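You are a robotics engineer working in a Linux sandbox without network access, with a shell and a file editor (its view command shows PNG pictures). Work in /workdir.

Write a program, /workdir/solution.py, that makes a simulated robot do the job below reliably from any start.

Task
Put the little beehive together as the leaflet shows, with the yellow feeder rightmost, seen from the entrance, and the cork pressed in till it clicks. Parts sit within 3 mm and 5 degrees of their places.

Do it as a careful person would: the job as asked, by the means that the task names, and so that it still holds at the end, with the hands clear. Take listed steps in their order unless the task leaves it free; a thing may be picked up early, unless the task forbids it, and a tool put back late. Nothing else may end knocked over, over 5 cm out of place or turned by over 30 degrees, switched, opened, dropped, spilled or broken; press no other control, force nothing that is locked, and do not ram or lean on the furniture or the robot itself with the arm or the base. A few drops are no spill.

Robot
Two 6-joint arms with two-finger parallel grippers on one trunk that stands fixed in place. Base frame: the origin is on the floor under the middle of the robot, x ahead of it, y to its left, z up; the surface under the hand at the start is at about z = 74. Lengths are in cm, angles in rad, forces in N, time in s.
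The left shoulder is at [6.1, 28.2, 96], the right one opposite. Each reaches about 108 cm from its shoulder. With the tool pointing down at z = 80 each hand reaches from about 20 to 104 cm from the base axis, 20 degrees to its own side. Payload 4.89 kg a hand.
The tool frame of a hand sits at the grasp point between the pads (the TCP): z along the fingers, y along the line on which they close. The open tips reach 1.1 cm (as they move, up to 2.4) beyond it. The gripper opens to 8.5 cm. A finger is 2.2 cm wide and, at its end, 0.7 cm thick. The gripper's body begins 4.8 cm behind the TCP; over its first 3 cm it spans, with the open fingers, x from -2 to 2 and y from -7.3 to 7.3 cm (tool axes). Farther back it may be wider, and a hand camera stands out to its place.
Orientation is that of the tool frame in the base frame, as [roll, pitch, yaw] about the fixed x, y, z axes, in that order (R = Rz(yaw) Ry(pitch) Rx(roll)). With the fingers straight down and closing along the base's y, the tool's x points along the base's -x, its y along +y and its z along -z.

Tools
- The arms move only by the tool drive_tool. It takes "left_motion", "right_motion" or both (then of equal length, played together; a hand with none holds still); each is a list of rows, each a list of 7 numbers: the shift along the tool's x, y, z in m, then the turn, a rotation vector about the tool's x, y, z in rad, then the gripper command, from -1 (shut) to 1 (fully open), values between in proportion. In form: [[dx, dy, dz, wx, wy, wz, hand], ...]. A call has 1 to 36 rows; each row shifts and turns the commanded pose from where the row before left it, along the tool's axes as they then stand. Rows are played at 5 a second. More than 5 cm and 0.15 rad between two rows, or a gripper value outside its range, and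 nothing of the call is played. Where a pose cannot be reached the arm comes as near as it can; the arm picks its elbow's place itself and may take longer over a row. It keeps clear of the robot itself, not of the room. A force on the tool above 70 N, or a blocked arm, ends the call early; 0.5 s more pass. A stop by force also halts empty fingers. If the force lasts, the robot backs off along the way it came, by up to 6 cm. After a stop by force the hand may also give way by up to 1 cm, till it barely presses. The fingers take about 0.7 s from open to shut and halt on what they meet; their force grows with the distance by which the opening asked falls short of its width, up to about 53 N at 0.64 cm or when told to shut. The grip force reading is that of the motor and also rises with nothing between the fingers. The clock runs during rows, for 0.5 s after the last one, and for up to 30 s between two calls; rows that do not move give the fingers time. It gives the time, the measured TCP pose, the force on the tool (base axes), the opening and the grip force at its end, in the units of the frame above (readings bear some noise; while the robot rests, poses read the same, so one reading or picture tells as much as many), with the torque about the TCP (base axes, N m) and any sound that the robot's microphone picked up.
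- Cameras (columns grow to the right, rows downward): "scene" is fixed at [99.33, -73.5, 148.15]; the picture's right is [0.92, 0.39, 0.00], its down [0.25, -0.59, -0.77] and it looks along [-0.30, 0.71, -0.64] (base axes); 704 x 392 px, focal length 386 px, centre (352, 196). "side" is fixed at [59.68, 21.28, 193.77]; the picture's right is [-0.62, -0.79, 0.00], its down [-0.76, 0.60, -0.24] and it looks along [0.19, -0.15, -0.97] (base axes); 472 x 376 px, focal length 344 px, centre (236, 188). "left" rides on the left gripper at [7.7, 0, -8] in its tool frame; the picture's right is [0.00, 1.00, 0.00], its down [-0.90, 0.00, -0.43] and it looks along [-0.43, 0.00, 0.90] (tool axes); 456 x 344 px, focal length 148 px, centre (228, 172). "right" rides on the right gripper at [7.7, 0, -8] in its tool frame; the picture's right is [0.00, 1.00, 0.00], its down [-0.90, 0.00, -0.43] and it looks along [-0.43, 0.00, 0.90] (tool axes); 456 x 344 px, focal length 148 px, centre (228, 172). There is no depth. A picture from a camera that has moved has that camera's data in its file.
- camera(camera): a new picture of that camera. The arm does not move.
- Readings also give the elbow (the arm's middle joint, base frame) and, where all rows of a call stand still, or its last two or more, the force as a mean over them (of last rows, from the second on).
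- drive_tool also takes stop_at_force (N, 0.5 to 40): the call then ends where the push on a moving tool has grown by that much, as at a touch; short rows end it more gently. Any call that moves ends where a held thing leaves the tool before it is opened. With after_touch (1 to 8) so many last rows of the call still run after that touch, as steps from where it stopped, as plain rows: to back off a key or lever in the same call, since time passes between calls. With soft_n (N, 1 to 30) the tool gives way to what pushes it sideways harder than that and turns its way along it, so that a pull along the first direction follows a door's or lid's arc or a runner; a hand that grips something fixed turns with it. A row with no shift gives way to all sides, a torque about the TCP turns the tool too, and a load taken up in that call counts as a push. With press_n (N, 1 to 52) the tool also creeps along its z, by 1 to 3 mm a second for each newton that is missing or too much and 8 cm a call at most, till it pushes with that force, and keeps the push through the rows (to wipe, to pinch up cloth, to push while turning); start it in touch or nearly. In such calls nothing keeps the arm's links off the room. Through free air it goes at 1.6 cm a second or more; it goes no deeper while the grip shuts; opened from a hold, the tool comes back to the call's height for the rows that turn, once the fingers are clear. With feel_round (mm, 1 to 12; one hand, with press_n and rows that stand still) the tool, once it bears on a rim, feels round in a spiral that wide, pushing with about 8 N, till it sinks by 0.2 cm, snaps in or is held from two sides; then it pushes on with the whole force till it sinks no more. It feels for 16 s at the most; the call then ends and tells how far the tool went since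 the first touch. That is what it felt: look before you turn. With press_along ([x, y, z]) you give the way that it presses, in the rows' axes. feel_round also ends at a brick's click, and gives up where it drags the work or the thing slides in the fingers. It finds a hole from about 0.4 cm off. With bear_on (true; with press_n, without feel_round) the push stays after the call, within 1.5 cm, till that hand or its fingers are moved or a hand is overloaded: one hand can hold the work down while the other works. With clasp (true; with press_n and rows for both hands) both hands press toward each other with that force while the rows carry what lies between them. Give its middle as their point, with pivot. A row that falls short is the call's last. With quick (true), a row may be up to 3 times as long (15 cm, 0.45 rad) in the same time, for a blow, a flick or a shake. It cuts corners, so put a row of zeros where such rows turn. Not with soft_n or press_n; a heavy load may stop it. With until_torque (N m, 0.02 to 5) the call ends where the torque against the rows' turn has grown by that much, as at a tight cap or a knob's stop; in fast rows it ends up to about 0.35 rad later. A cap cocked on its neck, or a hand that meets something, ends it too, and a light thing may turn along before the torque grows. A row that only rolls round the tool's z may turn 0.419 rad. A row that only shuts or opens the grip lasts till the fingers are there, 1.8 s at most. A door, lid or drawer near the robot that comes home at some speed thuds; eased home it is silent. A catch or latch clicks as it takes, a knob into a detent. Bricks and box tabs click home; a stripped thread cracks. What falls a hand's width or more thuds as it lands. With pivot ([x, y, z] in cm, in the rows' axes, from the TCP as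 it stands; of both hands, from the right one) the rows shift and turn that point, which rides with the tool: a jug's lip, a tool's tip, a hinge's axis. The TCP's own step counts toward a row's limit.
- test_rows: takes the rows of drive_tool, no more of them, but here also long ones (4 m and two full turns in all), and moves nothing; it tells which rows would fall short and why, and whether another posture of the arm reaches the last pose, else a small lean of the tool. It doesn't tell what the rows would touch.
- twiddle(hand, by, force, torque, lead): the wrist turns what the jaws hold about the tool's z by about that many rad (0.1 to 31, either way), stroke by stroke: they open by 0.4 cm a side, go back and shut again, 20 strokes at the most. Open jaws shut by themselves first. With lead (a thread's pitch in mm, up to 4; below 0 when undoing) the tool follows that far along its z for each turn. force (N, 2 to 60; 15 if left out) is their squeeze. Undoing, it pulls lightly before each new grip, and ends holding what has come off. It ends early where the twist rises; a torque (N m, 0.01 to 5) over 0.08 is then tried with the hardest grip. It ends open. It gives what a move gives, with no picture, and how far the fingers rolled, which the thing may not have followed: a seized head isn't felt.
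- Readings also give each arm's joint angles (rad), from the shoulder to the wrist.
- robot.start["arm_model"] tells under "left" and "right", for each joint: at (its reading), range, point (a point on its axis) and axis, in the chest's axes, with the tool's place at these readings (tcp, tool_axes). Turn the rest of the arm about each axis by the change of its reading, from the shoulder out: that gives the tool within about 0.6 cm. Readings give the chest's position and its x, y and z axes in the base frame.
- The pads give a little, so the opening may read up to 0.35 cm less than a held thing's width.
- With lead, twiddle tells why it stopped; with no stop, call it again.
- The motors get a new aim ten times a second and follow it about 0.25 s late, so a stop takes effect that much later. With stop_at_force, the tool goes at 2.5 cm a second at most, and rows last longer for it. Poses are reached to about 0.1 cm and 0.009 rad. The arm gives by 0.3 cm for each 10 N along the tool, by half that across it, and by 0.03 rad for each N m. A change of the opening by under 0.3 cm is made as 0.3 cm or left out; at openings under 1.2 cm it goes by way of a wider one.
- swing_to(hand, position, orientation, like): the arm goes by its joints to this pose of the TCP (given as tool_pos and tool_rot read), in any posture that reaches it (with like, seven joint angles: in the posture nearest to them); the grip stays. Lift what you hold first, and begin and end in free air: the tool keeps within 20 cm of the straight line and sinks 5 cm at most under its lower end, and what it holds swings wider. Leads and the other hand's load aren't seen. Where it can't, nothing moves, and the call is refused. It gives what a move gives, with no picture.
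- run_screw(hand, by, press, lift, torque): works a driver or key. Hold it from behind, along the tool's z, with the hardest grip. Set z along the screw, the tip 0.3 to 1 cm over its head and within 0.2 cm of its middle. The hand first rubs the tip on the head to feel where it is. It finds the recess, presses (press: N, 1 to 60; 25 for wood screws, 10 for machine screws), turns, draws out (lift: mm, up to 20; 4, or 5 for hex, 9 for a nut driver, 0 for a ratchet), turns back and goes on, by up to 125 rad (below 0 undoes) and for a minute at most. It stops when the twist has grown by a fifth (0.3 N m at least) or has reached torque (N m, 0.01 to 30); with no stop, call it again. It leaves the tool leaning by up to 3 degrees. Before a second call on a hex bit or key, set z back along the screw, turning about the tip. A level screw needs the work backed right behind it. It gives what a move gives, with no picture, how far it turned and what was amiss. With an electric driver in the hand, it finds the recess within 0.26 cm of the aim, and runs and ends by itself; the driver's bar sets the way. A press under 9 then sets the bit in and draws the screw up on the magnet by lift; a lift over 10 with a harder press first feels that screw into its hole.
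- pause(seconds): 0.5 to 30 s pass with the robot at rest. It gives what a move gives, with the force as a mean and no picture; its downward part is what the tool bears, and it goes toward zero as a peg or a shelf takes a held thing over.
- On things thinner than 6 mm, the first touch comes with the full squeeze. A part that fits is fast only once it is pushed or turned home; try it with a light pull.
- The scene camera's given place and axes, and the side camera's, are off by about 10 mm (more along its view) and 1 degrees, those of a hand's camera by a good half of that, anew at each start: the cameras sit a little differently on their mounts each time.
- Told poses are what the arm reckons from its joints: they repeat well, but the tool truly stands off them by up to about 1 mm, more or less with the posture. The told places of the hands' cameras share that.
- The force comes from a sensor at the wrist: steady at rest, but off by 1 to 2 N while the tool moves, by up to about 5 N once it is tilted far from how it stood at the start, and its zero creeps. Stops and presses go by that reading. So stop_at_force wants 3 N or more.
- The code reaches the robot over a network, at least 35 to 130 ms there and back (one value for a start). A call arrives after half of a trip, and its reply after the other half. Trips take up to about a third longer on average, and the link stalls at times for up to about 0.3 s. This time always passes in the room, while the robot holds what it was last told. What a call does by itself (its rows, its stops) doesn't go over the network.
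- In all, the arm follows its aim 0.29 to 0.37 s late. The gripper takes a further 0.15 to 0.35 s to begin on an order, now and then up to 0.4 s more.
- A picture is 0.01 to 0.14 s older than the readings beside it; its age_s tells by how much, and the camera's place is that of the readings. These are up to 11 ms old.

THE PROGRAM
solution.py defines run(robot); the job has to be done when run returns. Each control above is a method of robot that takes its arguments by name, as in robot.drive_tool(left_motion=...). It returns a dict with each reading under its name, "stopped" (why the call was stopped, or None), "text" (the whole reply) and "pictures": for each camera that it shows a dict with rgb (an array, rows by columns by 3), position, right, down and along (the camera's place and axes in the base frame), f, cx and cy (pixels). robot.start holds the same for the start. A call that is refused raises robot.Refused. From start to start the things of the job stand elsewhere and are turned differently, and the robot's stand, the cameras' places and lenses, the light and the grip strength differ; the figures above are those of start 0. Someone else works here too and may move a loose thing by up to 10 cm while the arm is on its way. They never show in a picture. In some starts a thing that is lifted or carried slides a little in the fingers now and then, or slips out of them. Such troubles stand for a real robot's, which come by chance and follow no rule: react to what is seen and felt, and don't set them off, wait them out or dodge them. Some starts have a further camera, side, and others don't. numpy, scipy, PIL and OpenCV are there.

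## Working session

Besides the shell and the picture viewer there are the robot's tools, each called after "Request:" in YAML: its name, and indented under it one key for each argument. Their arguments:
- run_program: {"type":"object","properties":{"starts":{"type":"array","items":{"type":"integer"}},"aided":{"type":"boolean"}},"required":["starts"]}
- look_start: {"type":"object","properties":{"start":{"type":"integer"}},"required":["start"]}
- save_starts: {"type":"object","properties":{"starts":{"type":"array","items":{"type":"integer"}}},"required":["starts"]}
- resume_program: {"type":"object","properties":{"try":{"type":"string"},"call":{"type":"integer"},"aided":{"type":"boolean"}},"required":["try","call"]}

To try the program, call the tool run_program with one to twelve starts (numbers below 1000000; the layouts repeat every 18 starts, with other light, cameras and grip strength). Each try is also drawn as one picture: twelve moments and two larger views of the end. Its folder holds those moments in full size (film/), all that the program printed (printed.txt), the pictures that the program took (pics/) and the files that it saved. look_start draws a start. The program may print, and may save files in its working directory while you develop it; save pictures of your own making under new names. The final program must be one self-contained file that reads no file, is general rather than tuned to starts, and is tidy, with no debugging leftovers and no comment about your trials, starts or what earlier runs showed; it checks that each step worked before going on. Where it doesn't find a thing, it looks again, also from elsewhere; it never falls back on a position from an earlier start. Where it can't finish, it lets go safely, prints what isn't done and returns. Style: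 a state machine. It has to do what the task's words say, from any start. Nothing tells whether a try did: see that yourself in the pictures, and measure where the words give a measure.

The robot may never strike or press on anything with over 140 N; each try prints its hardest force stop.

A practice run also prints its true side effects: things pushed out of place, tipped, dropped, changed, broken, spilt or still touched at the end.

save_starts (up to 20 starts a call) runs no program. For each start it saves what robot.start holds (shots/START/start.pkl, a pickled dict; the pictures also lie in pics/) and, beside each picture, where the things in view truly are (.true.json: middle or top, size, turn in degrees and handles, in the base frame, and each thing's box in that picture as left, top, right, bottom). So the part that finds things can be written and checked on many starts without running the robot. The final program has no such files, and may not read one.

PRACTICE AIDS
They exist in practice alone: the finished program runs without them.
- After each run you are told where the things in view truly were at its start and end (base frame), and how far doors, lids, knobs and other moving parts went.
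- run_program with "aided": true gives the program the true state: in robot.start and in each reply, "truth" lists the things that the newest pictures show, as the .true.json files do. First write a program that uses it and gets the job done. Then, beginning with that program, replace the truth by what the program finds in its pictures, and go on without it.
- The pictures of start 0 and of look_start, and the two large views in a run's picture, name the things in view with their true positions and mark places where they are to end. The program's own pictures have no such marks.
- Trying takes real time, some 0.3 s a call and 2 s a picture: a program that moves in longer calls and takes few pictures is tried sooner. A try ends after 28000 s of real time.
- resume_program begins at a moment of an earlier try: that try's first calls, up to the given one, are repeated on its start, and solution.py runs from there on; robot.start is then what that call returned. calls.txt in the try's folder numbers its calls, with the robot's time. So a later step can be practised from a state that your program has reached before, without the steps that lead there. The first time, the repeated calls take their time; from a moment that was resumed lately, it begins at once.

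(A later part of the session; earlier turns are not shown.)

```bash
cd /workdir; cat src/j_machine.py
```

```text
# -------------------------------------------------------------------------------- state machine

TOUR = ((72, 8, 0.0), (88, 8, 0.2), (88, 56, 0.2), (72, 56, 0.0))    # x, y and lean of the left hand's viewpoints
GOOD_MATCH, LEAST_MATCH = 0.55, 0.35
MOST_ATTEMPTS = 24      # at one step
MOST_STATIONS = 14      # places that one search looks at
SEAT_FORCE, DRAG_FORCE, CORK_FORCE = 5.0, 5.0, 52.0
TIER_PLAY = 0.12        # by which a tier is aimed off the one below, so that their play doesn't add up
HEADROOMS = (11, 5, 0)  # over all known things, on which a missing part may lie
NUDGES = 0.14 * np.array([(0, 0), (1, 0), (-1, 0), (0, 1), (0, -1), (2, 0), (-2, 0), (1, 1), (-1, -1), (1, -1),
                          (-1, 1), (0, 2), (0, -2), (3, 0), (-3, 0)])     # along and across a part that won't go in


class State(enum.Enum):
    SURVEY = enum.auto()        # look over the table and find the parts
    SEARCH = enum.auto()        # look again, from elsewhere, for what is missing
    INSPECT = enum.auto()       # look at the hive from all sides after trouble there
    CHOOSE = enum.auto()        # choose the next part, hand, grasp and goal
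    APPROACH = enum.auto()      # go over the part and see where it stands now
    DRAG = enum.auto()          # pull a part that can't be taken into the open
    GRASP = enum.auto()
    CARRY = enum.auto()
    SEAT = enum.auto()          # lower the part into its place in the hive
    SET_DOWN = enum.auto()      # lower it onto the table
    PRESS = enum.auto()         # push the cork home
    CHECK = enum.auto()         # see whether the part sits where it should
    RECOVER = enum.auto()       # take stock after trouble
    FINISH = enum.auto()
    DONE = enum.auto()


def levelled(thing):
    """The thing's pose, set upright on its support if it is nearly so, and the leeway for fitting it from there."""
    height = thing.pose[2, 3] - TABLE_HEIGHT
    level = min(thing.kind.levels, key=lambda each: abs(each - height))
    if abs(level - height) > 0.7 or tilt_of(thing.pose) > 0.08:
        return thing.pose, (0.2, 0.2, 0.1, 0.04, 0.04, 0.04)
    return upright(*thing.pose[:2, 3], TABLE_HEIGHT + level, yaw_of(thing.pose)), (0.3, 0.3, 0.08, 0.005, 0.005, 0.04)


def needed_score(kind):
    """How good a sighting has to be; large things are hard to mistake."""
    return (SURE_SCORE + FAIR_SCORE) / 2 if kind in TIERS else SURE_SCORE if kind.pinches else FAIR_SCORE


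def misfit(thing, goal):
    """How far the thing's middle is off its goal sideways, and by how much it stands proud where it is highest."""
    off = thing.points - carried(goal, thing.kind.model.points)
    return np.linalg.norm(off[:, :2].mean(axis=0)), off[:, 2].max()


def slipped(view, thing, pads, others, canted):
    """A held thing's pose after a look at it: as it was, unless it has clearly moved between the pads.

    It may slide down; a frame that is held near its end may swing as it does, and a canted one may stay askew.
    """
    place = inverse(pads) @ thing.pose
    give = np.array((0.1, 0.1, 0.1, 0.01, 0.01, 0.01) if thing.kind in TIERS else (0.02, 0.02, 0.03, 0.002, 0.002, 0.003))
    lever = abs(carried(place, thing.kind.model.middle)[1]) * (thing.kind in RACK_OF)

    def trial(drop, more, reaches=(12, 5, 2)):
        found = align(lambda pose: [edge_marks(view, [(thing.kind.model, place)], pose, others)],
                      pads @ shift(z=-drop), give + more, reaches)
        move = inverse(pads) @ found.pose
        return found.match, -move[2, 3], rotation_vector(move)

    options = [(max(trial(0, 0, (3, 2))[0], 0.3), np.eye(4))]
    for swing, least, margin in [(0, 0.27, 0.08)] + [(0.02 + 0.06 * lever, 0.15, 0.14)] * int(lever > 1):
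        match, sunk, turned = trial(0.45, (0, 0, 0.5, swing, 0, 0))
        if sunk > least:
            options.append((match - margin - 0.3 * max(sunk - 0.7, 0), shift(z=-sunk) @ turn(x=turned[0] * (swing > 0))))
    if canted:
        match, _, turned = trial(0, (0, 0, 0.1, 0, 0.13, 0))
        options.append((match - 0.07, turn(y=turned[1])))
    return pads @ max(options, key=lambda each: each[0])[1] @ place


class Builder:
    """Builds the hive.  Each state is a method that returns the next state."""

    def __init__(self, robot):
        self.hands = [Hand(robot, name) for name in HANDS]
        self.scene = Scene()
        self.planner = Planner([hand.arm for hand in self.hands], self.scene)
        self.site = None        # where the hive is to stand
        self.plan = None
        self.first_view = None  # of the part that is about to be taken
        self.axis = None        # a point of the upright line at which the last tier was aimed
        self.setbacks = 0       # since the part in the hand was taken
        self.in_doubt = False   # whether there was trouble at the hive since it was last inspected
        self.attempts = 0       # since the hive last grew
        self.problem = None

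    def run(self):
        state = State.SURVEY
        while state is not State.DONE:
            try:
                state = getattr(self, state.name.lower())()
            except Trouble as trouble:
                self.problem, self.attempts = str(trouble), self.attempts + 1
                if trouble.lost:
                    self.scene.forget(trouble.lost)
                elif state in (State.CARRY, State.SEAT, State.PRESS, State.CHECK) and self.plan.place is not None:
                    self.in_doubt = True
                state = State.RECOVER

    @property
    def hand(self):
        return self.hands[self.plan.side]

    @property
    def goal(self):
        return self.plan.goal if self.plan.place is None else self.scene.floor.pose @ self.plan.place

    @property
    def skyline(self):
        return Skyline(self.scene.without(*(hand.held for hand in self.hands)))

    @property
    def failures(self):
        """How often the part at hand has given trouble."""
        return sum(thing is self.plan.thing for thing, _ in self.planner.failed)

    @property
    def corked(self):
        """Whether the part at hand is the cork, and sticks in its hole: pulling it would lift the cover."""
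        thing = self.plan.thing
        return (thing.kind is CORK and self.plan.place is not None and misfit(thing, self.goal)[0] < 0.9
                and thing.pose[2, 3] < self.goal[2, 3] + 1.3)

    def sought(self):
        return [kind for kind, count in INVENTORY.items() if len(self.scene.all(kind)) < count]

    def missing(self):
        return [kind for kind in self.sought() if kind.pinches]

    def go_warily(self, hand, goal_for):
        """Takes the hand to the pose that goal_for(skyline) gives, as high over the known things as it can."""
        for headroom in HEADROOMS:
            skyline = Skyline(self.scene.things, headroom)
            with contextlib.suppress(Trouble):
                return hand.travel(goal_for(skyline), skyline)

    def take_turn(self, hand):
        """Sends the other hand out of this one's way."""
        for other in self.hands:
            if other is not hand and apart(other.pose, other.rest)[0] > 2:
                if self.missing():
                    self.go_warily(other, lambda _: other.rest)
                other.travel(other.rest, self.skyline)

    # ---- seeing

    def relocate(self, members, views, guess, tight, roam=True):
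        """Fits things that move as one, each with its place in the first one's frame; False if they aren't seen.

        Where they aren't near the guess, somebody may have moved them: with roam, they are then sought round about.
        A hive that is hidden from these views is taken to stand where it stood.
        """
        lead = members[0][0]
        group = [(thing.kind.model, place) for thing, place in members
                 if place[2, 3] + thing.kind.model.high[2] > lead.kind.model.high[2] - 9]
        others = self.scene.solids(*(thing for thing, _ in members), *(hand.held for hand in self.hands))
        wide = (0.8, 0.8, *tight[2:5], 0.1)
        found = track(views, group, guess, others, tight, (wide, 0.1))
        if lead.place is not None and found.extent < LEAST_EXTENT:
            return True
        if roam and found.match < GOOD_MATCH:
            x, y, z = guess[:3, 3]
            kind = lead.kind if lead.place is None else dataclasses.replace(lead.kind, levels=(z - TABLE_HEIGHT,))
            twins = [twin.solid for twin in self.scene.all(lead.kind) if twin is not lead]
            for _, pose in self.scene.sightings(views, kind, (x - 14, x + 14, y - 14, y + 14), 1, others)[:2]:
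                pose = min(alike_poses(kind, pose), key=lambda each: apart(each, guess)[1])
                other = fit(views, group, pose, others, wide, (5, 2))
                if other.match > max(found.match + 0.1, GOOD_MATCH) and not crowds(kind, other.pose, twins):
                    found = other
        paint = paint_match(views, lead.kind.model, found.pose, others) + 0.2 * (len(members) > 1)
        if found.match < LEAST_MATCH or found.match + paint < 0.7:
            return False
        for thing, place in members:
            thing.pose = found.pose @ place
        return True

    def locate(self, thing, views):
        """Updates a loose thing's pose from close views; False if they don't show it."""
        if thing.kind.loaded:
            return self.relocate([(thing, np.eye(4))] + self.scene.racked(thing), views, *levelled(thing))
        for rack in self.scene.all(RACK_OF.get(thing.kind)):
            if thing in dict(self.scene.racked(rack)) and self.locate(rack, views):
                return self.relocate([(thing, np.eye(4))], views, thing.pose, (0.05, 0.05, 0.05, 0.005, 0.01, 0.01))
        return self.relocate([(thing, np.eye(4))], views, *levelled(thing))

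    def locate_hive(self, views, give=0.1, roam=False):
        """Updates the hive's pose, which may be off by about give, from close views; False if they don't show it."""
        floor = self.scene.floor
        hive = sorted(self.scene.hive, key=lambda thing: (thing.kind not in TIERS, -thing.place[2, 3]))
        height = np.clip(floor.pose[2, 3], TABLE_HEIGHT - 0.15, TABLE_HEIGHT + 0.15)
        guess = upright(*floor.pose[:2, 3], height, yaw_of(floor.pose)) @ hive[0].place
        members = [(thing, inverse(hive[0].place) @ thing.place) for thing in hive]
        seen = self.relocate(members, views, guess, (give, give, give / 3, 0.001, 0.001, give / 10), roam)
        if apart(guess, hive[0].pose)[0] > 2 and len(hive) == 1:
            self.site = floor.place = None
            raise Trouble("the floor has been moved")
        return seen

    def look_holding(self):
        """Takes a picture, and sees in it whether the part has moved in the fingers."""
        hand, thing, view = self.hand, self.hand.held, self.hand.look()
        canted = thing.kind in RACK_OF and apart(self.plan.taking, self.plan.grasp)[1] > 0.1
        thing.pose = slipped(view, thing, hand.pads, self.scene.solids(thing), canted)
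        hand.hold, view.carrying = inverse(hand.pose) @ thing.pose, [thing.solid]
        return view

    def look_past(self):
        """Takes a picture in which the held part only hides things."""
        view = self.hand.look()
        view.carrying = [self.hand.held.solid]
        return view

    def go_beside(self, pose, things):
        """Brings the hand to a place beside this pose from which it has a good view of the things' top."""
        points = np.vstack([thing.points for thing in things])
        points = points[points[:, 2] > points[:, 2].max() - 3]
        solids = [thing.solid for thing in {*self.scene.hive, *things}]
        self.hand.travel(self.hand.vantage(pose, points, self.skyline, solids), self.skyline)

    def look_round(self, point):
        """Views of this point from three sides; what stands near it is located anew."""
        hand, views = self.hands[int(point[1] < 0)], []
        self.take_turn(hand)
        for heading in (1.4, 0, -1.4):
            self.go_warily(hand, functools.partial(hand.viewpoint, point, heading))
            hand.set_opening(FULL_OPENING)
            views.append(hand.look())
        near = [thing for thing in self.scene.things if np.linalg.norm((thing.middle - point)[:2]) < 16]
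        if any(thing.place is not None for thing in near):
            self.locate_hive(views, give=0.3, roam=True)
        for thing in near:
            if thing.place is None:
                self.locate(thing, views)
        return views

    def sits(self, thing, place, views):
        """Fits a part that is at about this place in the hive to the views; True if it is right in it."""
        goal = self.scene.floor.pose @ place
        found = track(views, [(thing.kind.model, np.eye(4))], goal, self.scene.solids(thing),
                      SNUG, ((0.6, 0.6, 1.0, 0.08, 0.08, 0.06), 0.18))
        if found.match < LEAST_MATCH:
            raise Trouble(f"the {thing.kind.name} isn't seen in its place", thing)
        thing.pose = found.pose
        aside, proud = misfit(thing, goal)
        return aside < 0.5 and proud < 0.4

    def count_in(self, thing, place):
        thing.pose, thing.place, self.attempts = self.scene.floor.pose @ place, place, 0

    def take_stock(self, views):
        """Counts the next part in if the views show that it has come to sit in its place, as a dropped one may."""
        kind, place = STEPS[len(self.scene.hive) - 1]
        for thing in self.scene.loose(kind) if kind is not CORK else ():
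            for each in alike_poses(kind, place):
                distance, angle = apart(thing.pose, self.scene.floor.pose @ each)
                if distance < 1.2 and angle < 0.15 and self.sits(thing, each, views):
                    self.count_in(thing, each)

    # ---- states

    def survey(self):
        views = []
        for hand, offset in zip(self.hands, (0, -64)):
            hand.set_opening(FULL_OPENING)
            pictures = [hand.picture()]
            self.take_turn(hand)
            for x, y, lean in TOUR if offset == 0 else TOUR[::-1]:
                hand.follow([tool_down(x, y + offset, TABLE_HEIGHT + 26.5, 0, lean)], step=4.5)
                pictures.append(hand.picture())
            hand.mount_error = mount_error(pictures)[0]
            hand.gain = light_gain([hand.view_of(picture, FULL_OPENING) for picture in pictures])
            views += [hand.view_of(picture, FULL_OPENING) for picture in pictures]
        for kind in INVENTORY:
            self.scene.discover(views, kind, needed_score(kind))
        if not self.scene.things:
            raise Trouble("nothing is seen on the table")
        self.scene.outline_surface()
        return State.SEARCH if self.missing() else State.CHOOSE

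    def search(self):
        stations = [np.array([x, y, TABLE_HEIGHT]) for x in (74, 96) for y in (-48, -16, 16, 48)]
        if self.scene.lost:
            last = self.scene.lost.middle
            stations.sort(key=lambda station: np.linalg.norm(station - last))
            stations.insert(0, np.r_[last[:2], min(last[2], self.skyline.grown[2][Skyline.cells(last)])])
        visited, views = [], []
        while stations and self.missing():
            visited.append(stations.pop(0))
            views += self.look_round(visited[-1])
            for kind in self.sought():
                hint = self.scene.discover(views, kind, needed_score(kind) if stations else FAIR_SCORE, visited)
                if hint is not None and len(visited) + len(stations) < MOST_STATIONS:
                    stations.insert(0, hint)
        if self.missing():
            self.problem = "not found: " + ", ".join(kind.name for kind in self.missing())
            return State.FINISH
        if views and self.scene.hive and np.linalg.norm((visited[-1] - self.scene.floor.middle)[:2]) < 16:
            self.in_doubt = False
            self.take_stock(views[-3:])
        return State.CHOOSE

    def inspect(self):
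        self.in_doubt = False
        top = max(thing.points[:, 2].max() for thing in self.scene.hive)
        self.take_stock(self.look_round(np.r_[self.scene.floor.pose[:2, 3], top]))
        return State.CHOOSE

    def choose(self):
        if len(self.scene.hive) > len(STEPS) or self.attempts > MOST_ATTEMPTS:
            return State.FINISH
        if self.in_doubt and self.scene.hive:
            return State.INSPECT
        if self.site is None:
            self.scene.outline_surface()
            self.site = self.planner.site()
        floor = self.scene.floor
        if floor.place is None and same_place(FLOOR, floor.pose, self.site, 1.5):
            floor.place = np.eye(4)
        plan = self.planner.next_move(self.site) or self.planner.last_resort()
        if plan is None:
            self.problem = "no grasp and no way were found for the next part"
            self.attempts += MOST_ATTEMPTS // 3 + 1
            for thing in self.scene.loose(self.scene.next_kind):
                self.scene.forget(thing)
            return State.SEARCH if self.attempts <= MOST_ATTEMPTS else State.FINISH
        self.plan, self.setbacks, self.attempts = plan, 0, self.attempts + 1
        return State.APPROACH

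    def approach(self):
        hand, thing, planned = self.hand, self.plan.thing, self.plan.thing.pose
        self.take_turn(hand)
        hand.travel(self.plan.way_in[0], self.skyline)
        hand.set_opening(self.plan.opening)
        self.first_view = hand.look()
        if not self.locate(thing, [self.first_view]):
            self.scene.forget(thing)
            return State.SEARCH
        if not same_place(thing.kind, planned, thing.pose, 1.0):
            return State.CHOOSE
        return State.DRAG if self.plan.dragging else State.GRASP

    def drag(self):
        hand, thing, (entry, aim) = self.hand, self.plan.thing, self.plan.way_in
        move = shift(*(self.goal - thing.pose)[:2, 3])
        hand.follow([raised(entry, hand.pose[2, 3] - entry[2, 3])])
        if hand.feel(raised(aim, -0.8), force=4):
            with contextlib.suppress(Trouble):
                hand.follow([move @ hand.pose], FEELING_STEP, **hand.pushing(DRAG_FORCE))
        thing.pose = self.goal
        hand.rise(self.skyline)
        self.scene.forget(thing)
        return State.SEARCH

    def grasp(self):
        hand, plan, thing = self.hand, self.plan, self.plan.thing
        entry, aim = plan.way_in
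        hand.follow([raised(entry, hand.pose[2, 3] - entry[2, 3])])
        touched = hand.follow([entry, aim], FEELING_STEP, stop_at_force=4) and hand.pose[2, 3] > aim[2, 3] + 0.3
        view = hand.look()
        if touched or not self.locate(thing, [view]) or apart(aim, thing.pose @ plan.taking)[0] > 0.7:
            raise Trouble(f"the {thing.kind.name} wasn't between the fingers")
        if apart(aim, thing.pose @ plan.taking)[0] < 0.45:
            self.locate(thing, [self.first_view, view])
        if apart(hand.pose, thing.pose @ plan.taking)[0] > 0.2:
            hand.feel(thing.pose @ plan.taking, force=4)
        off = inverse(hand.pose) @ thing.pose @ plan.taking
        hand.set_opening(0)
        if abs(hand.width - plan.pinch.width + 0.1) > 0.35:
            raise Trouble(f"the fingers didn't shut on the {thing.kind.name}")
        hand.take(thing, shift(off[0, 3], 0, off[2, 3]) @ turn(y=rotation_vector(off)[1]) @ inverse(plan.grasp))
        if self.corked:
            return State.PRESS
        hand.rise(self.skyline)
        self.look_holding()
        return State.CARRY

    def carry(self):
        hand = self.hand
        if self.plan.place is not None:
            self.go_beside(self.goal @ inverse(hand.hold), self.scene.hive)
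            if not self.locate_hive([self.look_holding()], give=0.3) and not self.failures:
                raise Trouble("the hive isn't seen where it stood")
        hand.travel(self.goal @ inverse(hand.hold), self.skyline)
        return State.SET_DOWN if self.plan.place is None else State.PRESS if hand.held.kind is CORK else State.SEAT

    def lower(self, height, nudge=(0, 0)):
        """Brings the held part over its goal, and down to this height over it or to a touch."""
        hand = self.hand
        aim = self.goal @ shift(*nudge) @ inverse(hand.hold)
        hand.feel(raised(aim, hand.pose[2, 3] - aim[2, 3]), SEAT_FORCE)
        slow = max(height, 1.0)
        if (hand.pose[2, 3] < aim[2, 3] + slow + 0.3 or not hand.feel(raised(aim, slow), SEAT_FORCE)) and height < slow:
            hand.feel(raised(aim, height), SEAT_FORCE, step=0.2)

    def release(self):
        self.hand.let_go(self.plan.release)
        self.hand.feel(raised(self.hand.pose, 3), force=8)

    def lay_down(self):
        """Lowers what the hand holds onto whatever is under it, and lets it go."""
        self.hand.feel(raised(self.hand.pose, TABLE_HEIGHT - 0.5 - self.hand.held.points[:, 2].min()), SEAT_FORCE)
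        self.release()

    def seat(self):
        hand, thing, hanging = self.hand, self.plan.thing, self.plan.thing.kind in RACK_OF
        self.locate_hive([self.look_holding()])
        if hanging:
            self.lower(2.8)
            self.locate_hive([self.look_past()])
        plumb = np.zeros(2)
        if thing.kind in TIERS and self.axis is not None:
            plumb = carried(inverse(self.goal), self.axis)[:2].clip(-TIER_PLAY, TIER_PLAY)
        around = list(NUDGES[:, ::-1] if hanging else NUDGES)
        nudges, lowest, allowed = [plumb + each for each in around], np.inf, 0.7 if hanging else 0.33
        while nudges:
            nudge = nudges.pop(0)
            self.lower(-0.5, nudge)
            self.locate_hive([self.look_past() if hanging else self.look_holding()])
            proud = thing.pose[2, 3] - self.goal[2, 3]
            if proud < allowed:
                self.axis = carried(self.goal, np.r_[plumb, 0]) if thing.kind in TIERS else self.axis
                self.release()
                return State.CHECK
            if proud < lowest - 0.5:
                nudges, lowest = [nudge + each for each in around[1:]], proud
            allowed += 0.015
            hand.feel(raised(hand.pose, 0.9), force=14)
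            self.locate_hive([self.look_holding()])
        raise Trouble(f"the {thing.kind.name} doesn't go into its place")

    def set_down(self):
        hand, thing = self.hand, self.plan.thing
        self.look_holding()
        self.lower(-0.5)
        if misfit(thing, self.goal)[1] > 1.2:
            raise Trouble(f"something is in the way of the {thing.kind.name}")
        self.release()
        if not self.locate(thing, [hand.look()]):
            self.scene.forget(thing)
        return State.SEARCH if self.missing() else State.CHOOSE

    def press(self):
        hand = self.hand
        self.locate_hive([self.look_holding()])
        self.lower(-0.5)
        hand.push_down(CORK_FORCE, soft_n=SOFT_FORCE)
        if not hand.clicked and self.failures > 0:
            hand.push_down(CORK_FORCE, feel_round=4)
        self.release()
        hand.set_opening(0)
        hand.feel(self.goal @ self.plan.grasp, force=4, step=0.3)
        hand.push_down(CORK_FORCE, soft_n=SOFT_FORCE)
        self.release()
        return State.CHECK

    def check(self):
        hand, thing = self.hand, self.plan.thing
        thing.pose = self.goal
        if not (thing.kind is CORK and hand.clicked):
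            views = [hand.look()]
            self.go_beside(raised(hand.pose, 2), [thing])
            views.append(hand.look())
            if not (self.sits(thing, self.plan.place, views)
                    or self.locate_hive(views) and self.sits(thing, self.plan.place, views)):
                raise Trouble(f"the {thing.kind.name} doesn't sit in its place")
            if thing.kind is CORK and self.failures < 3:
                raise Trouble("the cork hasn't clicked")
        self.count_in(thing, self.plan.place)
        return State.CHOOSE

    def recover(self):
        if self.attempts > (3 if self.plan is None else MOST_ATTEMPTS):
            return State.FINISH
        if self.plan is None:
            return State.SEARCH if self.scene.things else State.SURVEY
        hand, thing = self.hand, self.plan.thing
        self.planner.failed.append((thing, self.plan.number))
        self.setbacks += 1
        if self.corked:
            hand.let_go(self.plan.release)
        if hand.held and self.setbacks == 1:
            hand.rise(self.skyline)
            if plan := self.planner.put_down(self.plan, self.scene.floor.pose if self.site is None else self.site):
                self.plan = plan
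                return State.CARRY
        if hand.held:
            if self.setbacks > 2:
                hand.back_out()
            self.lay_down()
            self.scene.forget(thing)
        hand.let_go(hand.opening or min(self.plan.opening, self.plan.release))
        hand.rise(self.skyline)
        return State.SEARCH if self.missing() else State.CHOOSE

    def finish(self):
        left = [kind.name for kind, _ in STEPS[max(len(self.scene.hive) - 1, 0):]]
        print(f"Not done ({self.problem}): {', '.join(left)}" if left else "The hive is built.")
        for hand in self.hands:
            with contextlib.suppress(Trouble):
                if hand.held:
                    self.lay_down()
                hand.rise(self.skyline)
                hand.travel(hand.rest, self.skyline)
        return State.DONE


def run(robot):
    Builder(robot).run()
```

```bash
cd /workdir; cat src/f_search.py
```

```text
# --------------------------------------------------------------------------------------- search

CELL = 0.4
SURE_SCORE, FAIR_SCORE, HINT_SCORE = 0.95, 0.8, 0.65      # of a sighting
LEAST_EXTENT = 150      # pixels of edges
SNUG = (0.08, 0.08, 0.04, 0.004, 0.004, 0.01)      # the leeway of a part that sits in its place
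WORK_AREA = (52.0, 118.0, -72.0, 78.0)
OUTLOOKS = unit(np.random.default_rng(0).normal(size=(400, 3)))     # directions all round a part


def light_gain(views):
    """How bright the table's green looks in one camera's views, in red, green and blue."""
    colours = []
    for view in views:
        pixels = view.project(np.mgrid[62:100, -58:58, TABLE_HEIGHT:TABLE_HEIGHT + 1].reshape(3, -1).T)
        colours.extend(view.colours(pixels[None, view.sees(pixels)])[0])
    red, green, blue = np.transpose(colours)
    return np.median(np.array(colours)[(green > 0.98 * red) & (green > blue)], axis=0) / COLOURS[PAINT["green"]]


def likeness(colours, own):
    """From 0 to 1: how well colours in a picture fit a paint's own."""
    unclipped = np.maximum(own * (colours / own).max(axis=-1, keepdims=True), colours)
    seen, own = np.log(np.where(colours > 245, unclipped, np.maximum(colours, 0)) + 15), np.log(own + 15)
    level = (seen - own).mean(axis=-1)
    tint = own - own.mean(axis=-1, keepdims=True)
    off = seen - own - level[..., None]
    depth, paler = np.linalg.norm(tint, axis=-1), (off * unit(tint)).sum(axis=-1)
    misfit = ((level / 0.42) ** 2 + (paler / (0.1 + 0.2 * depth)) ** 2
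              + ((off ** 2).sum(axis=-1) - paler ** 2) / (0.09 + 0.06 * depth) ** 2)
    return 1 / (1 + misfit / 4) ** 2


@functools.lru_cache(maxsize=48)
def painted(view, paint):
    """For each pixel: its likeness to the paint times its weight, and the weight; steep rays count most."""
    pixels = np.indices(view.clear.shape[::-1]).T.reshape(-1, 2)
    weight = view.clear * np.maximum(-view.rays(pixels)[:, 2], 0).reshape(view.clear.shape) ** 3
    return np.float32(np.dstack([weight * likeness(view.image, np.float32(view.paints[paint])), weight]))


def paint_map(views, paint, height, area):
    """For each cell of a level plane: how much the views show the paint there, and how much they show another."""
    x0, x1, y0, y1 = area
    total = 0
    for view in views:
        lens = np.c_[np.diag([view.focal, view.focal, 1])[:, :2], np.r_[view.centre, 1]]
        plane = np.c_[[0, CELL, 0], [CELL, 0, 0], np.array([x0, y0, height]) - view.eye]
        total = total + cv2.warpPerspective(painted(view, paint), lens @ view.pose[:3, :3].T @ plane,
                                            (round((y1 - y0) / CELL), round((x1 - x0) / CELL)),
                                            flags=cv2.INTER_LINEAR | cv2.WARP_INVERSE_MAP)
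    return total[..., 0] / (total[..., 1] + 0.01), (total[..., 1] - total[..., 0]) / (total[..., 1] + 0.01)


def top_pattern(model, rest):
    """The resting model from above, in layers: paint, height, points on the layer and points just round it."""
    span = np.arange(-model.radius - 1.5, model.radius + 1.5, 0.2)
    middle = carried(rest, model.middle)
    grid = np.dstack(np.meshgrid(span + middle[0], span + middle[1], indexing="ij"))
    eye = middle + [0.03, 0.03, 400]
    rays = unit(np.c_[grid.reshape(-1, 2), np.full(len(span) ** 2, middle[2])] - eye)
    depth, paint, _, _ = cast([(model, rest)], eye, rays)
    paint, height = paint.reshape(grid.shape[:2]), (eye[2] + rays[:, 2] * depth).reshape(grid.shape[:2])
    step = np.floor(np.minimum(height.max() - height, 99) / 0.7)
    layers = []
    for each, level in sorted(set(zip(paint[height > -1], step[height > -1]))):
        inside = (paint == each) & (step == level)
        gap = cv2.distanceTransform(np.uint8(~inside), cv2.DIST_L2, 3) * 0.2
        outside = (gap > 0.3) & (gap < 0.9) & ((paint != each) | (step > level + 4))
        if outside.sum() > 8 and inside.sum() > 12:
            layers.append((each, np.median(height[inside]), grid[inside], grid[outside]))
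    return layers


def likely_poses(views, kind, look, rest, area, count):
    """Scores and poses on the table, best first, at which the look's pattern from above shows in the views."""
    layers, chance = top_pattern(look, rest), np.random.default_rng(0)
    margin = int(np.linalg.norm(np.vstack([layer[3] for layer in layers]), axis=1).max() / CELL) + 2
    wide = np.array(area) + np.array([-1, 1, -1, 1]) * margin * CELL
    probes = []
    for paint, height, inside, outside in layers:
        maps = paint_map(views, paint, TABLE_HEIGHT + height, wide)
        share = round(80 * len(outside) / sum(len(layer[3]) for layer in layers) + 0.2)
        for seen, points in zip(maps, (inside, outside)):
            probes += [(seen, point) for point in chance.choice(points, share)]
    rows, columns = np.array(probes[0][0].shape) - 2 * margin
    period = 2 * np.pi / (kind.symmetry if tilt_of(rest) < 0.1 else 1)
    yaws = np.linspace(0, period, int(period * look.radius / 0.7) + 1, endpoint=False)
    scores = np.zeros((len(yaws), rows, columns), np.float32)
    for score, yaw in zip(scores, yaws):
        corners = np.rint(np.array([point for _, point in probes]) @ turn(z=yaw)[:2, :2].T / CELL).astype(int) + margin
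        for (seen, _), (row, column) in zip(probes, corners):
            score += seen[row:row + rows, column:column + columns]
    found = []
    for _ in range(count):
        best, row, column = np.unravel_index(scores.argmax(), scores.shape)
        pose = upright(area[0] + row * CELL, area[2] + column * CELL, TABLE_HEIGHT, yaws[best]) @ rest
        found.append((scores[best, row, column] / len(probes), look, pose))
        alike = np.abs(wrapped(yaws - yaws[best], period)) < 0.6
        scores[alike, max(row - 6, 0):row + 7, max(column - 6, 0):column + 7] = -np.inf
    return found


@functools.cache
def silhouettes(model):
    """For each outlook: points on the model as it is seen from there and points just round it, their paints, and its area."""
    chance, table = np.random.default_rng(0), []
    for outlook in OUTLOOKS:
        across = unit(np.cross(outlook, [0.31, 0.53, 0.79]))
        plane = chance.uniform(-1, 1, (1500, 2)) @ [across, np.cross(outlook, across)] * (model.radius + 1)
        rays = unit(plane - 40 * outlook)
        depth, paint, _ = model.cast(model.middle + 40 * outlook, rays)
        hits = np.flatnonzero(np.isfinite(depth))
        gaps = np.linalg.norm(plane[:, None] - plane[hits], axis=2).min(axis=1)
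        inside, outside = np.resize(hits, 48), np.resize(np.flatnonzero((gaps > 0.5) & (gaps < 1.2)), 24)
        table.append((np.vstack([40 * outlook + rays[inside] * depth[inside, None], plane[outside]]),
                      np.r_[paint[inside], np.full(len(outside), PAINT["unknown"])], len(hits)))
    return [np.array(column) for column in zip(*table)]


class Surprise:
    """Where a view shows a model's paints although the known solids have other ones there."""

    def __init__(self, view, model, solids):
        self.view, self.model, image = view, model, view.image[::2, ::2]
        pixels = 2 * np.indices(image.shape[1::-1]).T.reshape(-1, 2)
        depth, paint, normal, _ = cast(solids, view.eye, view.rays(pixels))
        explained = np.maximum(likeness(image, (view.paints[paint] * shading(normal)).reshape(image.shape)), 0.25)
        self.depth, self.gain = depth.reshape(explained.shape), np.zeros((len(PAINTS), *explained.shape))
        for paint in set(model.paints):
            self.gain[paint] = np.maximum(*(likeness(image, shade * view.paints[paint]) for shade in (0.6, 1))) - explained
        self.gain = np.maximum(self.gain, 0.3 * self.gain)
        self.gain[PAINT["unknown"]] = -2 * self.gain.max(axis=0)

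    def filled(self, turns, middles):
        """How well the model would fill it out, turned in these ways and with its middle at these places."""
        points, paints, areas = silhouettes(self.model)
        outlook = (((self.view.eye - middles)[:, None] @ turns)[:, 0] @ OUTLOOKS.T).argmax(axis=1)
        points = points[outlook] @ turns.transpose(0, 2, 1) + middles[:, None]
        pixels = self.view.project(points)
        seen = self.view.sees(pixels)
        u, v = np.moveaxis(np.rint(pixels / 2).astype(int) * seen[..., None], -1, 0)
        seen &= (np.linalg.norm(points - self.view.eye, axis=-1) < self.depth[v, u] + 0.3) | (paints[outlook] == PAINT["unknown"])
        return areas[outlook] * (self.gain[paints[outlook], v, u] * seen).mean(axis=1)


def fallen_poses(views, kind, solids, skyline, area, count=12):
    """Poses over the area, in any attitude, at which the part best fills out what is new in the views."""
    model = kind.model
    surprises, chance = [Surprise(view, model, solids) for view in views], np.random.default_rng(0)
    low, high = (*area[::2], TABLE_HEIGHT - 8), (*area[1::2], skyline.tops.max() + 8)
    corners = model.points[ConvexHull(model.points).vertices] - model.middle
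    quarter_turns = Rotation.create_group("O").as_matrix()

    def scored(turns, middles):
        """Brings the middles to heights at which the model may rest, and scores the poses."""
        below = (turns[:, 2] @ corners.T).min(axis=1)
        middles[:, :2] = np.clip(middles[:, :2], low[:2], high[:2])
        middles[:, 2] = np.clip(middles[:, 2], TABLE_HEIGHT - below, skyline.grown[1][skyline.cells(middles)] - below)
        return sum(surprise.filled(turns, middles) for surprise in surprises)

    turns = (Rotation.from_rotvec(chance.uniform(-1, 1, (15000, 3)) * [0.2, 0.2, np.pi]).as_matrix()
             @ chance.choice(rests(kind) + 3 * rests(kind)[:1], 15000)[:, :3, :3])
    middles = chance.uniform(low, high, (len(turns), 3))
    scores, found = scored(turns, middles), []
    for _ in range(count):
        first = scores.argmax()
        attitude, middle = turns[first], middles[first]
        scores[np.linalg.norm(middles - middle, axis=1) < model.radius + 1] *= 0.75
        scores[first] = -np.inf
        for _ in range(20):
            sizes = np.exp(chance.uniform(-3.5, 0, (200, 1))) * (np.arange(200) > 0)[:, None]
            tries = Rotation.from_rotvec(0.6 * sizes * chance.normal(size=(200, 3))).as_matrix() @ attitude
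            tries[-48:] = tries[-48:] @ np.tile(quarter_turns, (2, 1, 1))
            places = middle + 0.4 * model.radius * sizes * chance.normal(size=(200, 3))
            best = scored(tries, places).argmax()
            attitude, middle = tries[best], places[best]
        tries, places = attitude @ quarter_turns, np.tile(middle, (24, 1))
        found += zip(scored(tries, places), tries, places)
    return [pose_of(middle, attitude.T) @ shift(*-model.middle)
            for score, attitude, middle in sorted(found, key=lambda each: -each[0]) if score > 0]


def paint_match(views, model, pose, others, absent=False):
    """How well the colours fit where the model should show among the others: its own, or if it is absent, theirs."""
    inner = carried(pose, np.random.default_rng(0).uniform(model.low, model.high, (250, 3)))
    fits = [np.zeros(1)]
    for view in views:
        pixels = view.project(inner)
        pixels = pixels[view.sees(pixels)]
        _, paint, normal, met = cast([(model, pose)] + others + view.carrying, view.eye, view.rays(pixels))
        own = met == 0
        if absent:
            _, paint, normal, _ = cast(others, view.eye, view.rays(pixels))
        if own.any():
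            fits.append(likeness(view.colours(pixels[None, own])[0], view.paints[paint[own]] * shading(normal[own])))
    return np.concatenate(fits).mean()


def best_views(views, model, pose, count=3):
    """The views that show most of the model."""
    points = carried(pose, model.points[::7])
    return sorted(views, key=lambda view: -view.sees(view.project(points)).mean() ** 2
                  * (view.eye[2] - pose[2, 3]) / np.linalg.norm(view.eye - pose[:3, 3]) ** 2)[:count]


def clearance(a, b, far=1.5):
    """The gap between two (model, pose) pairs, at most far; below zero where they overlap."""
    gap = far
    if np.linalg.norm(carried(a[1], a[0].middle) - carried(b[1], b[0].middle)) < a[0].radius + b[0].radius + far:
        for (model, pose), (other, other_pose) in ((a, b), (b, a)):
            points = carried(inverse(other_pose) @ pose, model.points)
            points = points[((points > other.low - far) & (points < other.high + far)).all(axis=1)]
            if len(points):
                gap = min(gap, other.distance(points).min())
    return gap


# ---------------------------------------------------------------------------------------- scene

@dataclasses.dataclass(eq=False)
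class Thing:
    kind: Kind
    pose: np.ndarray
    place: np.ndarray = None    # in the floor's frame, once it is part of the hive

    @property
    def solid(self):
        return self.kind.model, self.pose

    @property
    def points(self):
        return carried(self.pose, self.kind.model.points)

    @property
    def middle(self):
        return carried(self.pose, self.kind.model.middle)

    @property
    def tipped(self):
        return tilt_of(self.pose) > 0.35


def overlaps(kind, pose, solids):
    snug = RACK_OF[kind].model if kind in RACK_OF else None
    return any(clearance((kind.model, pose), solid) < (-0.7 if solid[0] is snug else -0.4) for solid in solids)


def crowds(kind, pose, solids):
    """Whether the part's middle would be where something else stands; only frames may be in a rack."""
    middle = carried(pose, kind.model.middle)
    for model, place in solids:
        outside = np.abs(carried(inverse(place), middle) - model.middle) - (model.high - model.middle)
        holder = model is TABLE[0] or kind in RACK_OF and model is RACK_OF[kind].model
        if not holder and outside[:2].max() < 0.5:
            return True
    return False


def same_place(kind, a, b, near, angle=0.4):
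    turned = wrapped(yaw_of(inverse(a) @ b), 2 * np.pi / kind.symmetry)
    return np.linalg.norm(a[:3, 3] - b[:3, 3]) < near and max(abs(turned), tilt_of(inverse(a) @ b)) < angle


class Scene:
    """What is known to stand on the table."""

    def __init__(self):
        self.things = []
        self.surface = None     # the cells of a skyline that are known to be table top
        self.lost = None        # the thing that went missing last

    def without(self, *left_out):
        return [thing for thing in self.things if thing not in left_out]

    def outline_surface(self):
        self.surface = Skyline.covered(np.vstack([thing.points for thing in self.things]))

    @property
    def depth(self):
        """The least and the greatest x of the known table top."""
        return np.flatnonzero(self.surface.any(axis=1))[[0, -1]] + Skyline.CORNER[0]

    def forget(self, thing):
        self.things, self.lost = self.without(thing), thing

    def all(self, *kinds):
        return [thing for thing in self.things if thing.kind in kinds]

    @property
    def floor(self):
        return self.all(FLOOR)[0]

    @property
    def hive(self):
        return [thing for thing in self.things if thing.place is not None]

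    @property
    def next_kind(self):
        return STEPS[len(self.hive) - 1][0] if self.hive else FLOOR

    def loose(self, kind):
        return [thing for thing in self.all(kind) if thing.place is None]

    def copy(self):
        scene = Scene()
        scene.things, scene.surface = [dataclasses.replace(thing) for thing in self.things], self.surface
        return scene

    def solids(self, *left_out):
        return [thing.solid for thing in self.without(*left_out)] + [TABLE]

    def rack_slots(self, kind):
        return [rack.pose @ shift(x, 0, 1.6) for rack in self.all(RACK_OF.get(kind)) for x in RACK_PITCH * SLOTS]

    def racked(self, rack):
        """The frames that hang in a rack, each with its place there."""
        return [(thing, place) for thing in self.things if RACK_OF.get(thing.kind) is rack.kind
                for x, yaw in itertools.product(RACK_PITCH * SLOTS, (0, np.pi)) for place in [upright(x, 0, 1.6, yaw)]
                if apart(thing.pose, rack.pose @ place)[0] < 1.8 and apart(thing.pose, rack.pose @ place)[1] < 0.2]

    def sightings(self, views, kind, area, count, others):
        """Scores and poses, best first, at which the views show a part of this kind among the other solids."""
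        likely = [each for look in kind.looks for level in kind.levels
                  for each in likely_poses(views, kind, look, shift(z=level), area, 25)]
        guesses = [(kind.model, pose) for pose in self.rack_slots(kind) if not crowds(kind, pose, others)]
        wanted = len(guesses) + 2 * count + 3 * len(kind.looks) + 2 * len(kind.levels)
        for _, look, pose in sorted(likely, key=lambda each: -each[0]):
            if (len(guesses) < wanted and not any(look is seen and same_place(kind, pose, at, 2) for seen, at in guesses)
                    and not crowds(kind, pose, others)):
                guesses.append((look, pose))
        leeway = (0.8, 0.8, 0.8, 0.08, 0.04, 0.1) if len(kind.levels) > 1 else (0.8, 0.8, 0.02, 0.005, 0.005, 0.1)
        found = []
        for look, guess in guesses:
            near = best_views(views, look, guess)
            result = fit(near, [(look, np.eye(4))], guess, others, leeway)
            if result.match > 0.35 and not overlaps(kind, result.pose, others) and not crowds(kind, result.pose, others):
                in_slot = any(same_place(kind, result.pose, slot, 0.6) for slot in self.rack_slots(kind))
                found.append((result.match + 0.7 * paint_match(near, look, result.pose, others) + 0.1 * in_slot,
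                              result.pose))
        return sorted(found, key=lambda each: -each[0])

    def open_places(self, kind):
        """The places in the hive and in the racks into which a dropped part of this kind may have fallen."""
        if not self.hive:
            return self.rack_slots(kind)
        level = max(thing.place[2, 3] for thing in self.hive if thing.kind in TIERS)
        places = [self.floor.pose @ place for each, place in STEPS[len(self.hive) - 1:]
                  if (each is kind or each in RACK_OF and RACK_OF[each] is RACK_OF.get(kind)) and place[2, 3] < level + 12]
        return places + self.rack_slots(kind)

    def fallen_sightings(self, views, kind, point):
        """Scores and poses round the point at which the views show a part of this kind in any attitude."""
        others, group, found = self.solids(), [(kind.model, np.eye(4))], []
        front, back = self.depth
        x, y = np.clip(point[0], front, back), point[1]
        area = (max(x - 20, front - 3), min(x + 20, back + 4 - kind.model.radius), y - 20, y + 20)
        frames = [thing.solid for thing in self.all(*RACK_OF)]
        guesses = places = [pose for pose in self.open_places(kind) if kind not in RACK_OF or not crowds(kind, pose, frames)]
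        for pose in fallen_poses(views, kind, others, Skyline(self.things), area):
            if len(guesses) < 30 and not any(same_place(kind, pose, guess, 0.6, 0.15) for guess in guesses):
                guesses = guesses + [pose]
        for number, guess in enumerate(guesses):
            near = best_views(views, kind.model, guess)
            result = fit(near, group, guess, others, (0.6, 0.6, 0.5, 0.15, 0.15, 0.15), (12, 8, 4, 2))
            if number < len(places) and (snug := fit(near, group, guess, others, SNUG, (3, 2))).match > result.match - 0.08:
                result = dataclasses.replace(snug, match=max(snug.match, result.match) + 0.02)
            if result.match > 0.35 and result.extent > LEAST_EXTENT / 2:
                present, absent = (paint_match(near, kind.model, result.pose, others, each) for each in (False, True))
                in_place = any(same_place(kind, result.pose, place, 0.8, 0.1) for place in places)
                found.append((result.match + 0.7 * present - 0.5 * max(absent - 0.5 * present, 0) + 0.1 * in_place
                              - 0.15 * overlaps(kind, result.pose, others), result.pose))
        return found

    def discover(self, views, kind, least_score, stations=None):
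        """Adds things of this kind until all are there, as far as the views show them.

        With stations, the places that were looked at closely, fallen parts are sought too, and a likely
        sighting far from all of them isn't trusted: it is returned as the next place to look at.
        """
        known, count = None, INVENTORY[kind]
        while known != len(self.all(kind)) < count:
            known = len(self.all(kind))
            found = self.sightings(views, kind, WORK_AREA, count - known, self.solids())
            found += self.fallen_sightings(views[-6:], kind, stations[-1]) if stations and kind.pinches else []
            for score, pose in sorted(found, key=lambda each: -each[0]):
                thing, twins = Thing(kind, pose), [twin.solid for twin in self.all(kind)]
                if len(twins) == count or overlaps(kind, pose, twins) or crowds(kind, pose, twins) and not thing.tipped:
                    continue
                if stations and score > HINT_SCORE and np.linalg.norm(stations - thing.middle, axis=1).min() > 10:
                    return thing.middle
                if score > least_score:
                    self.things.append(thing)
        return None
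```

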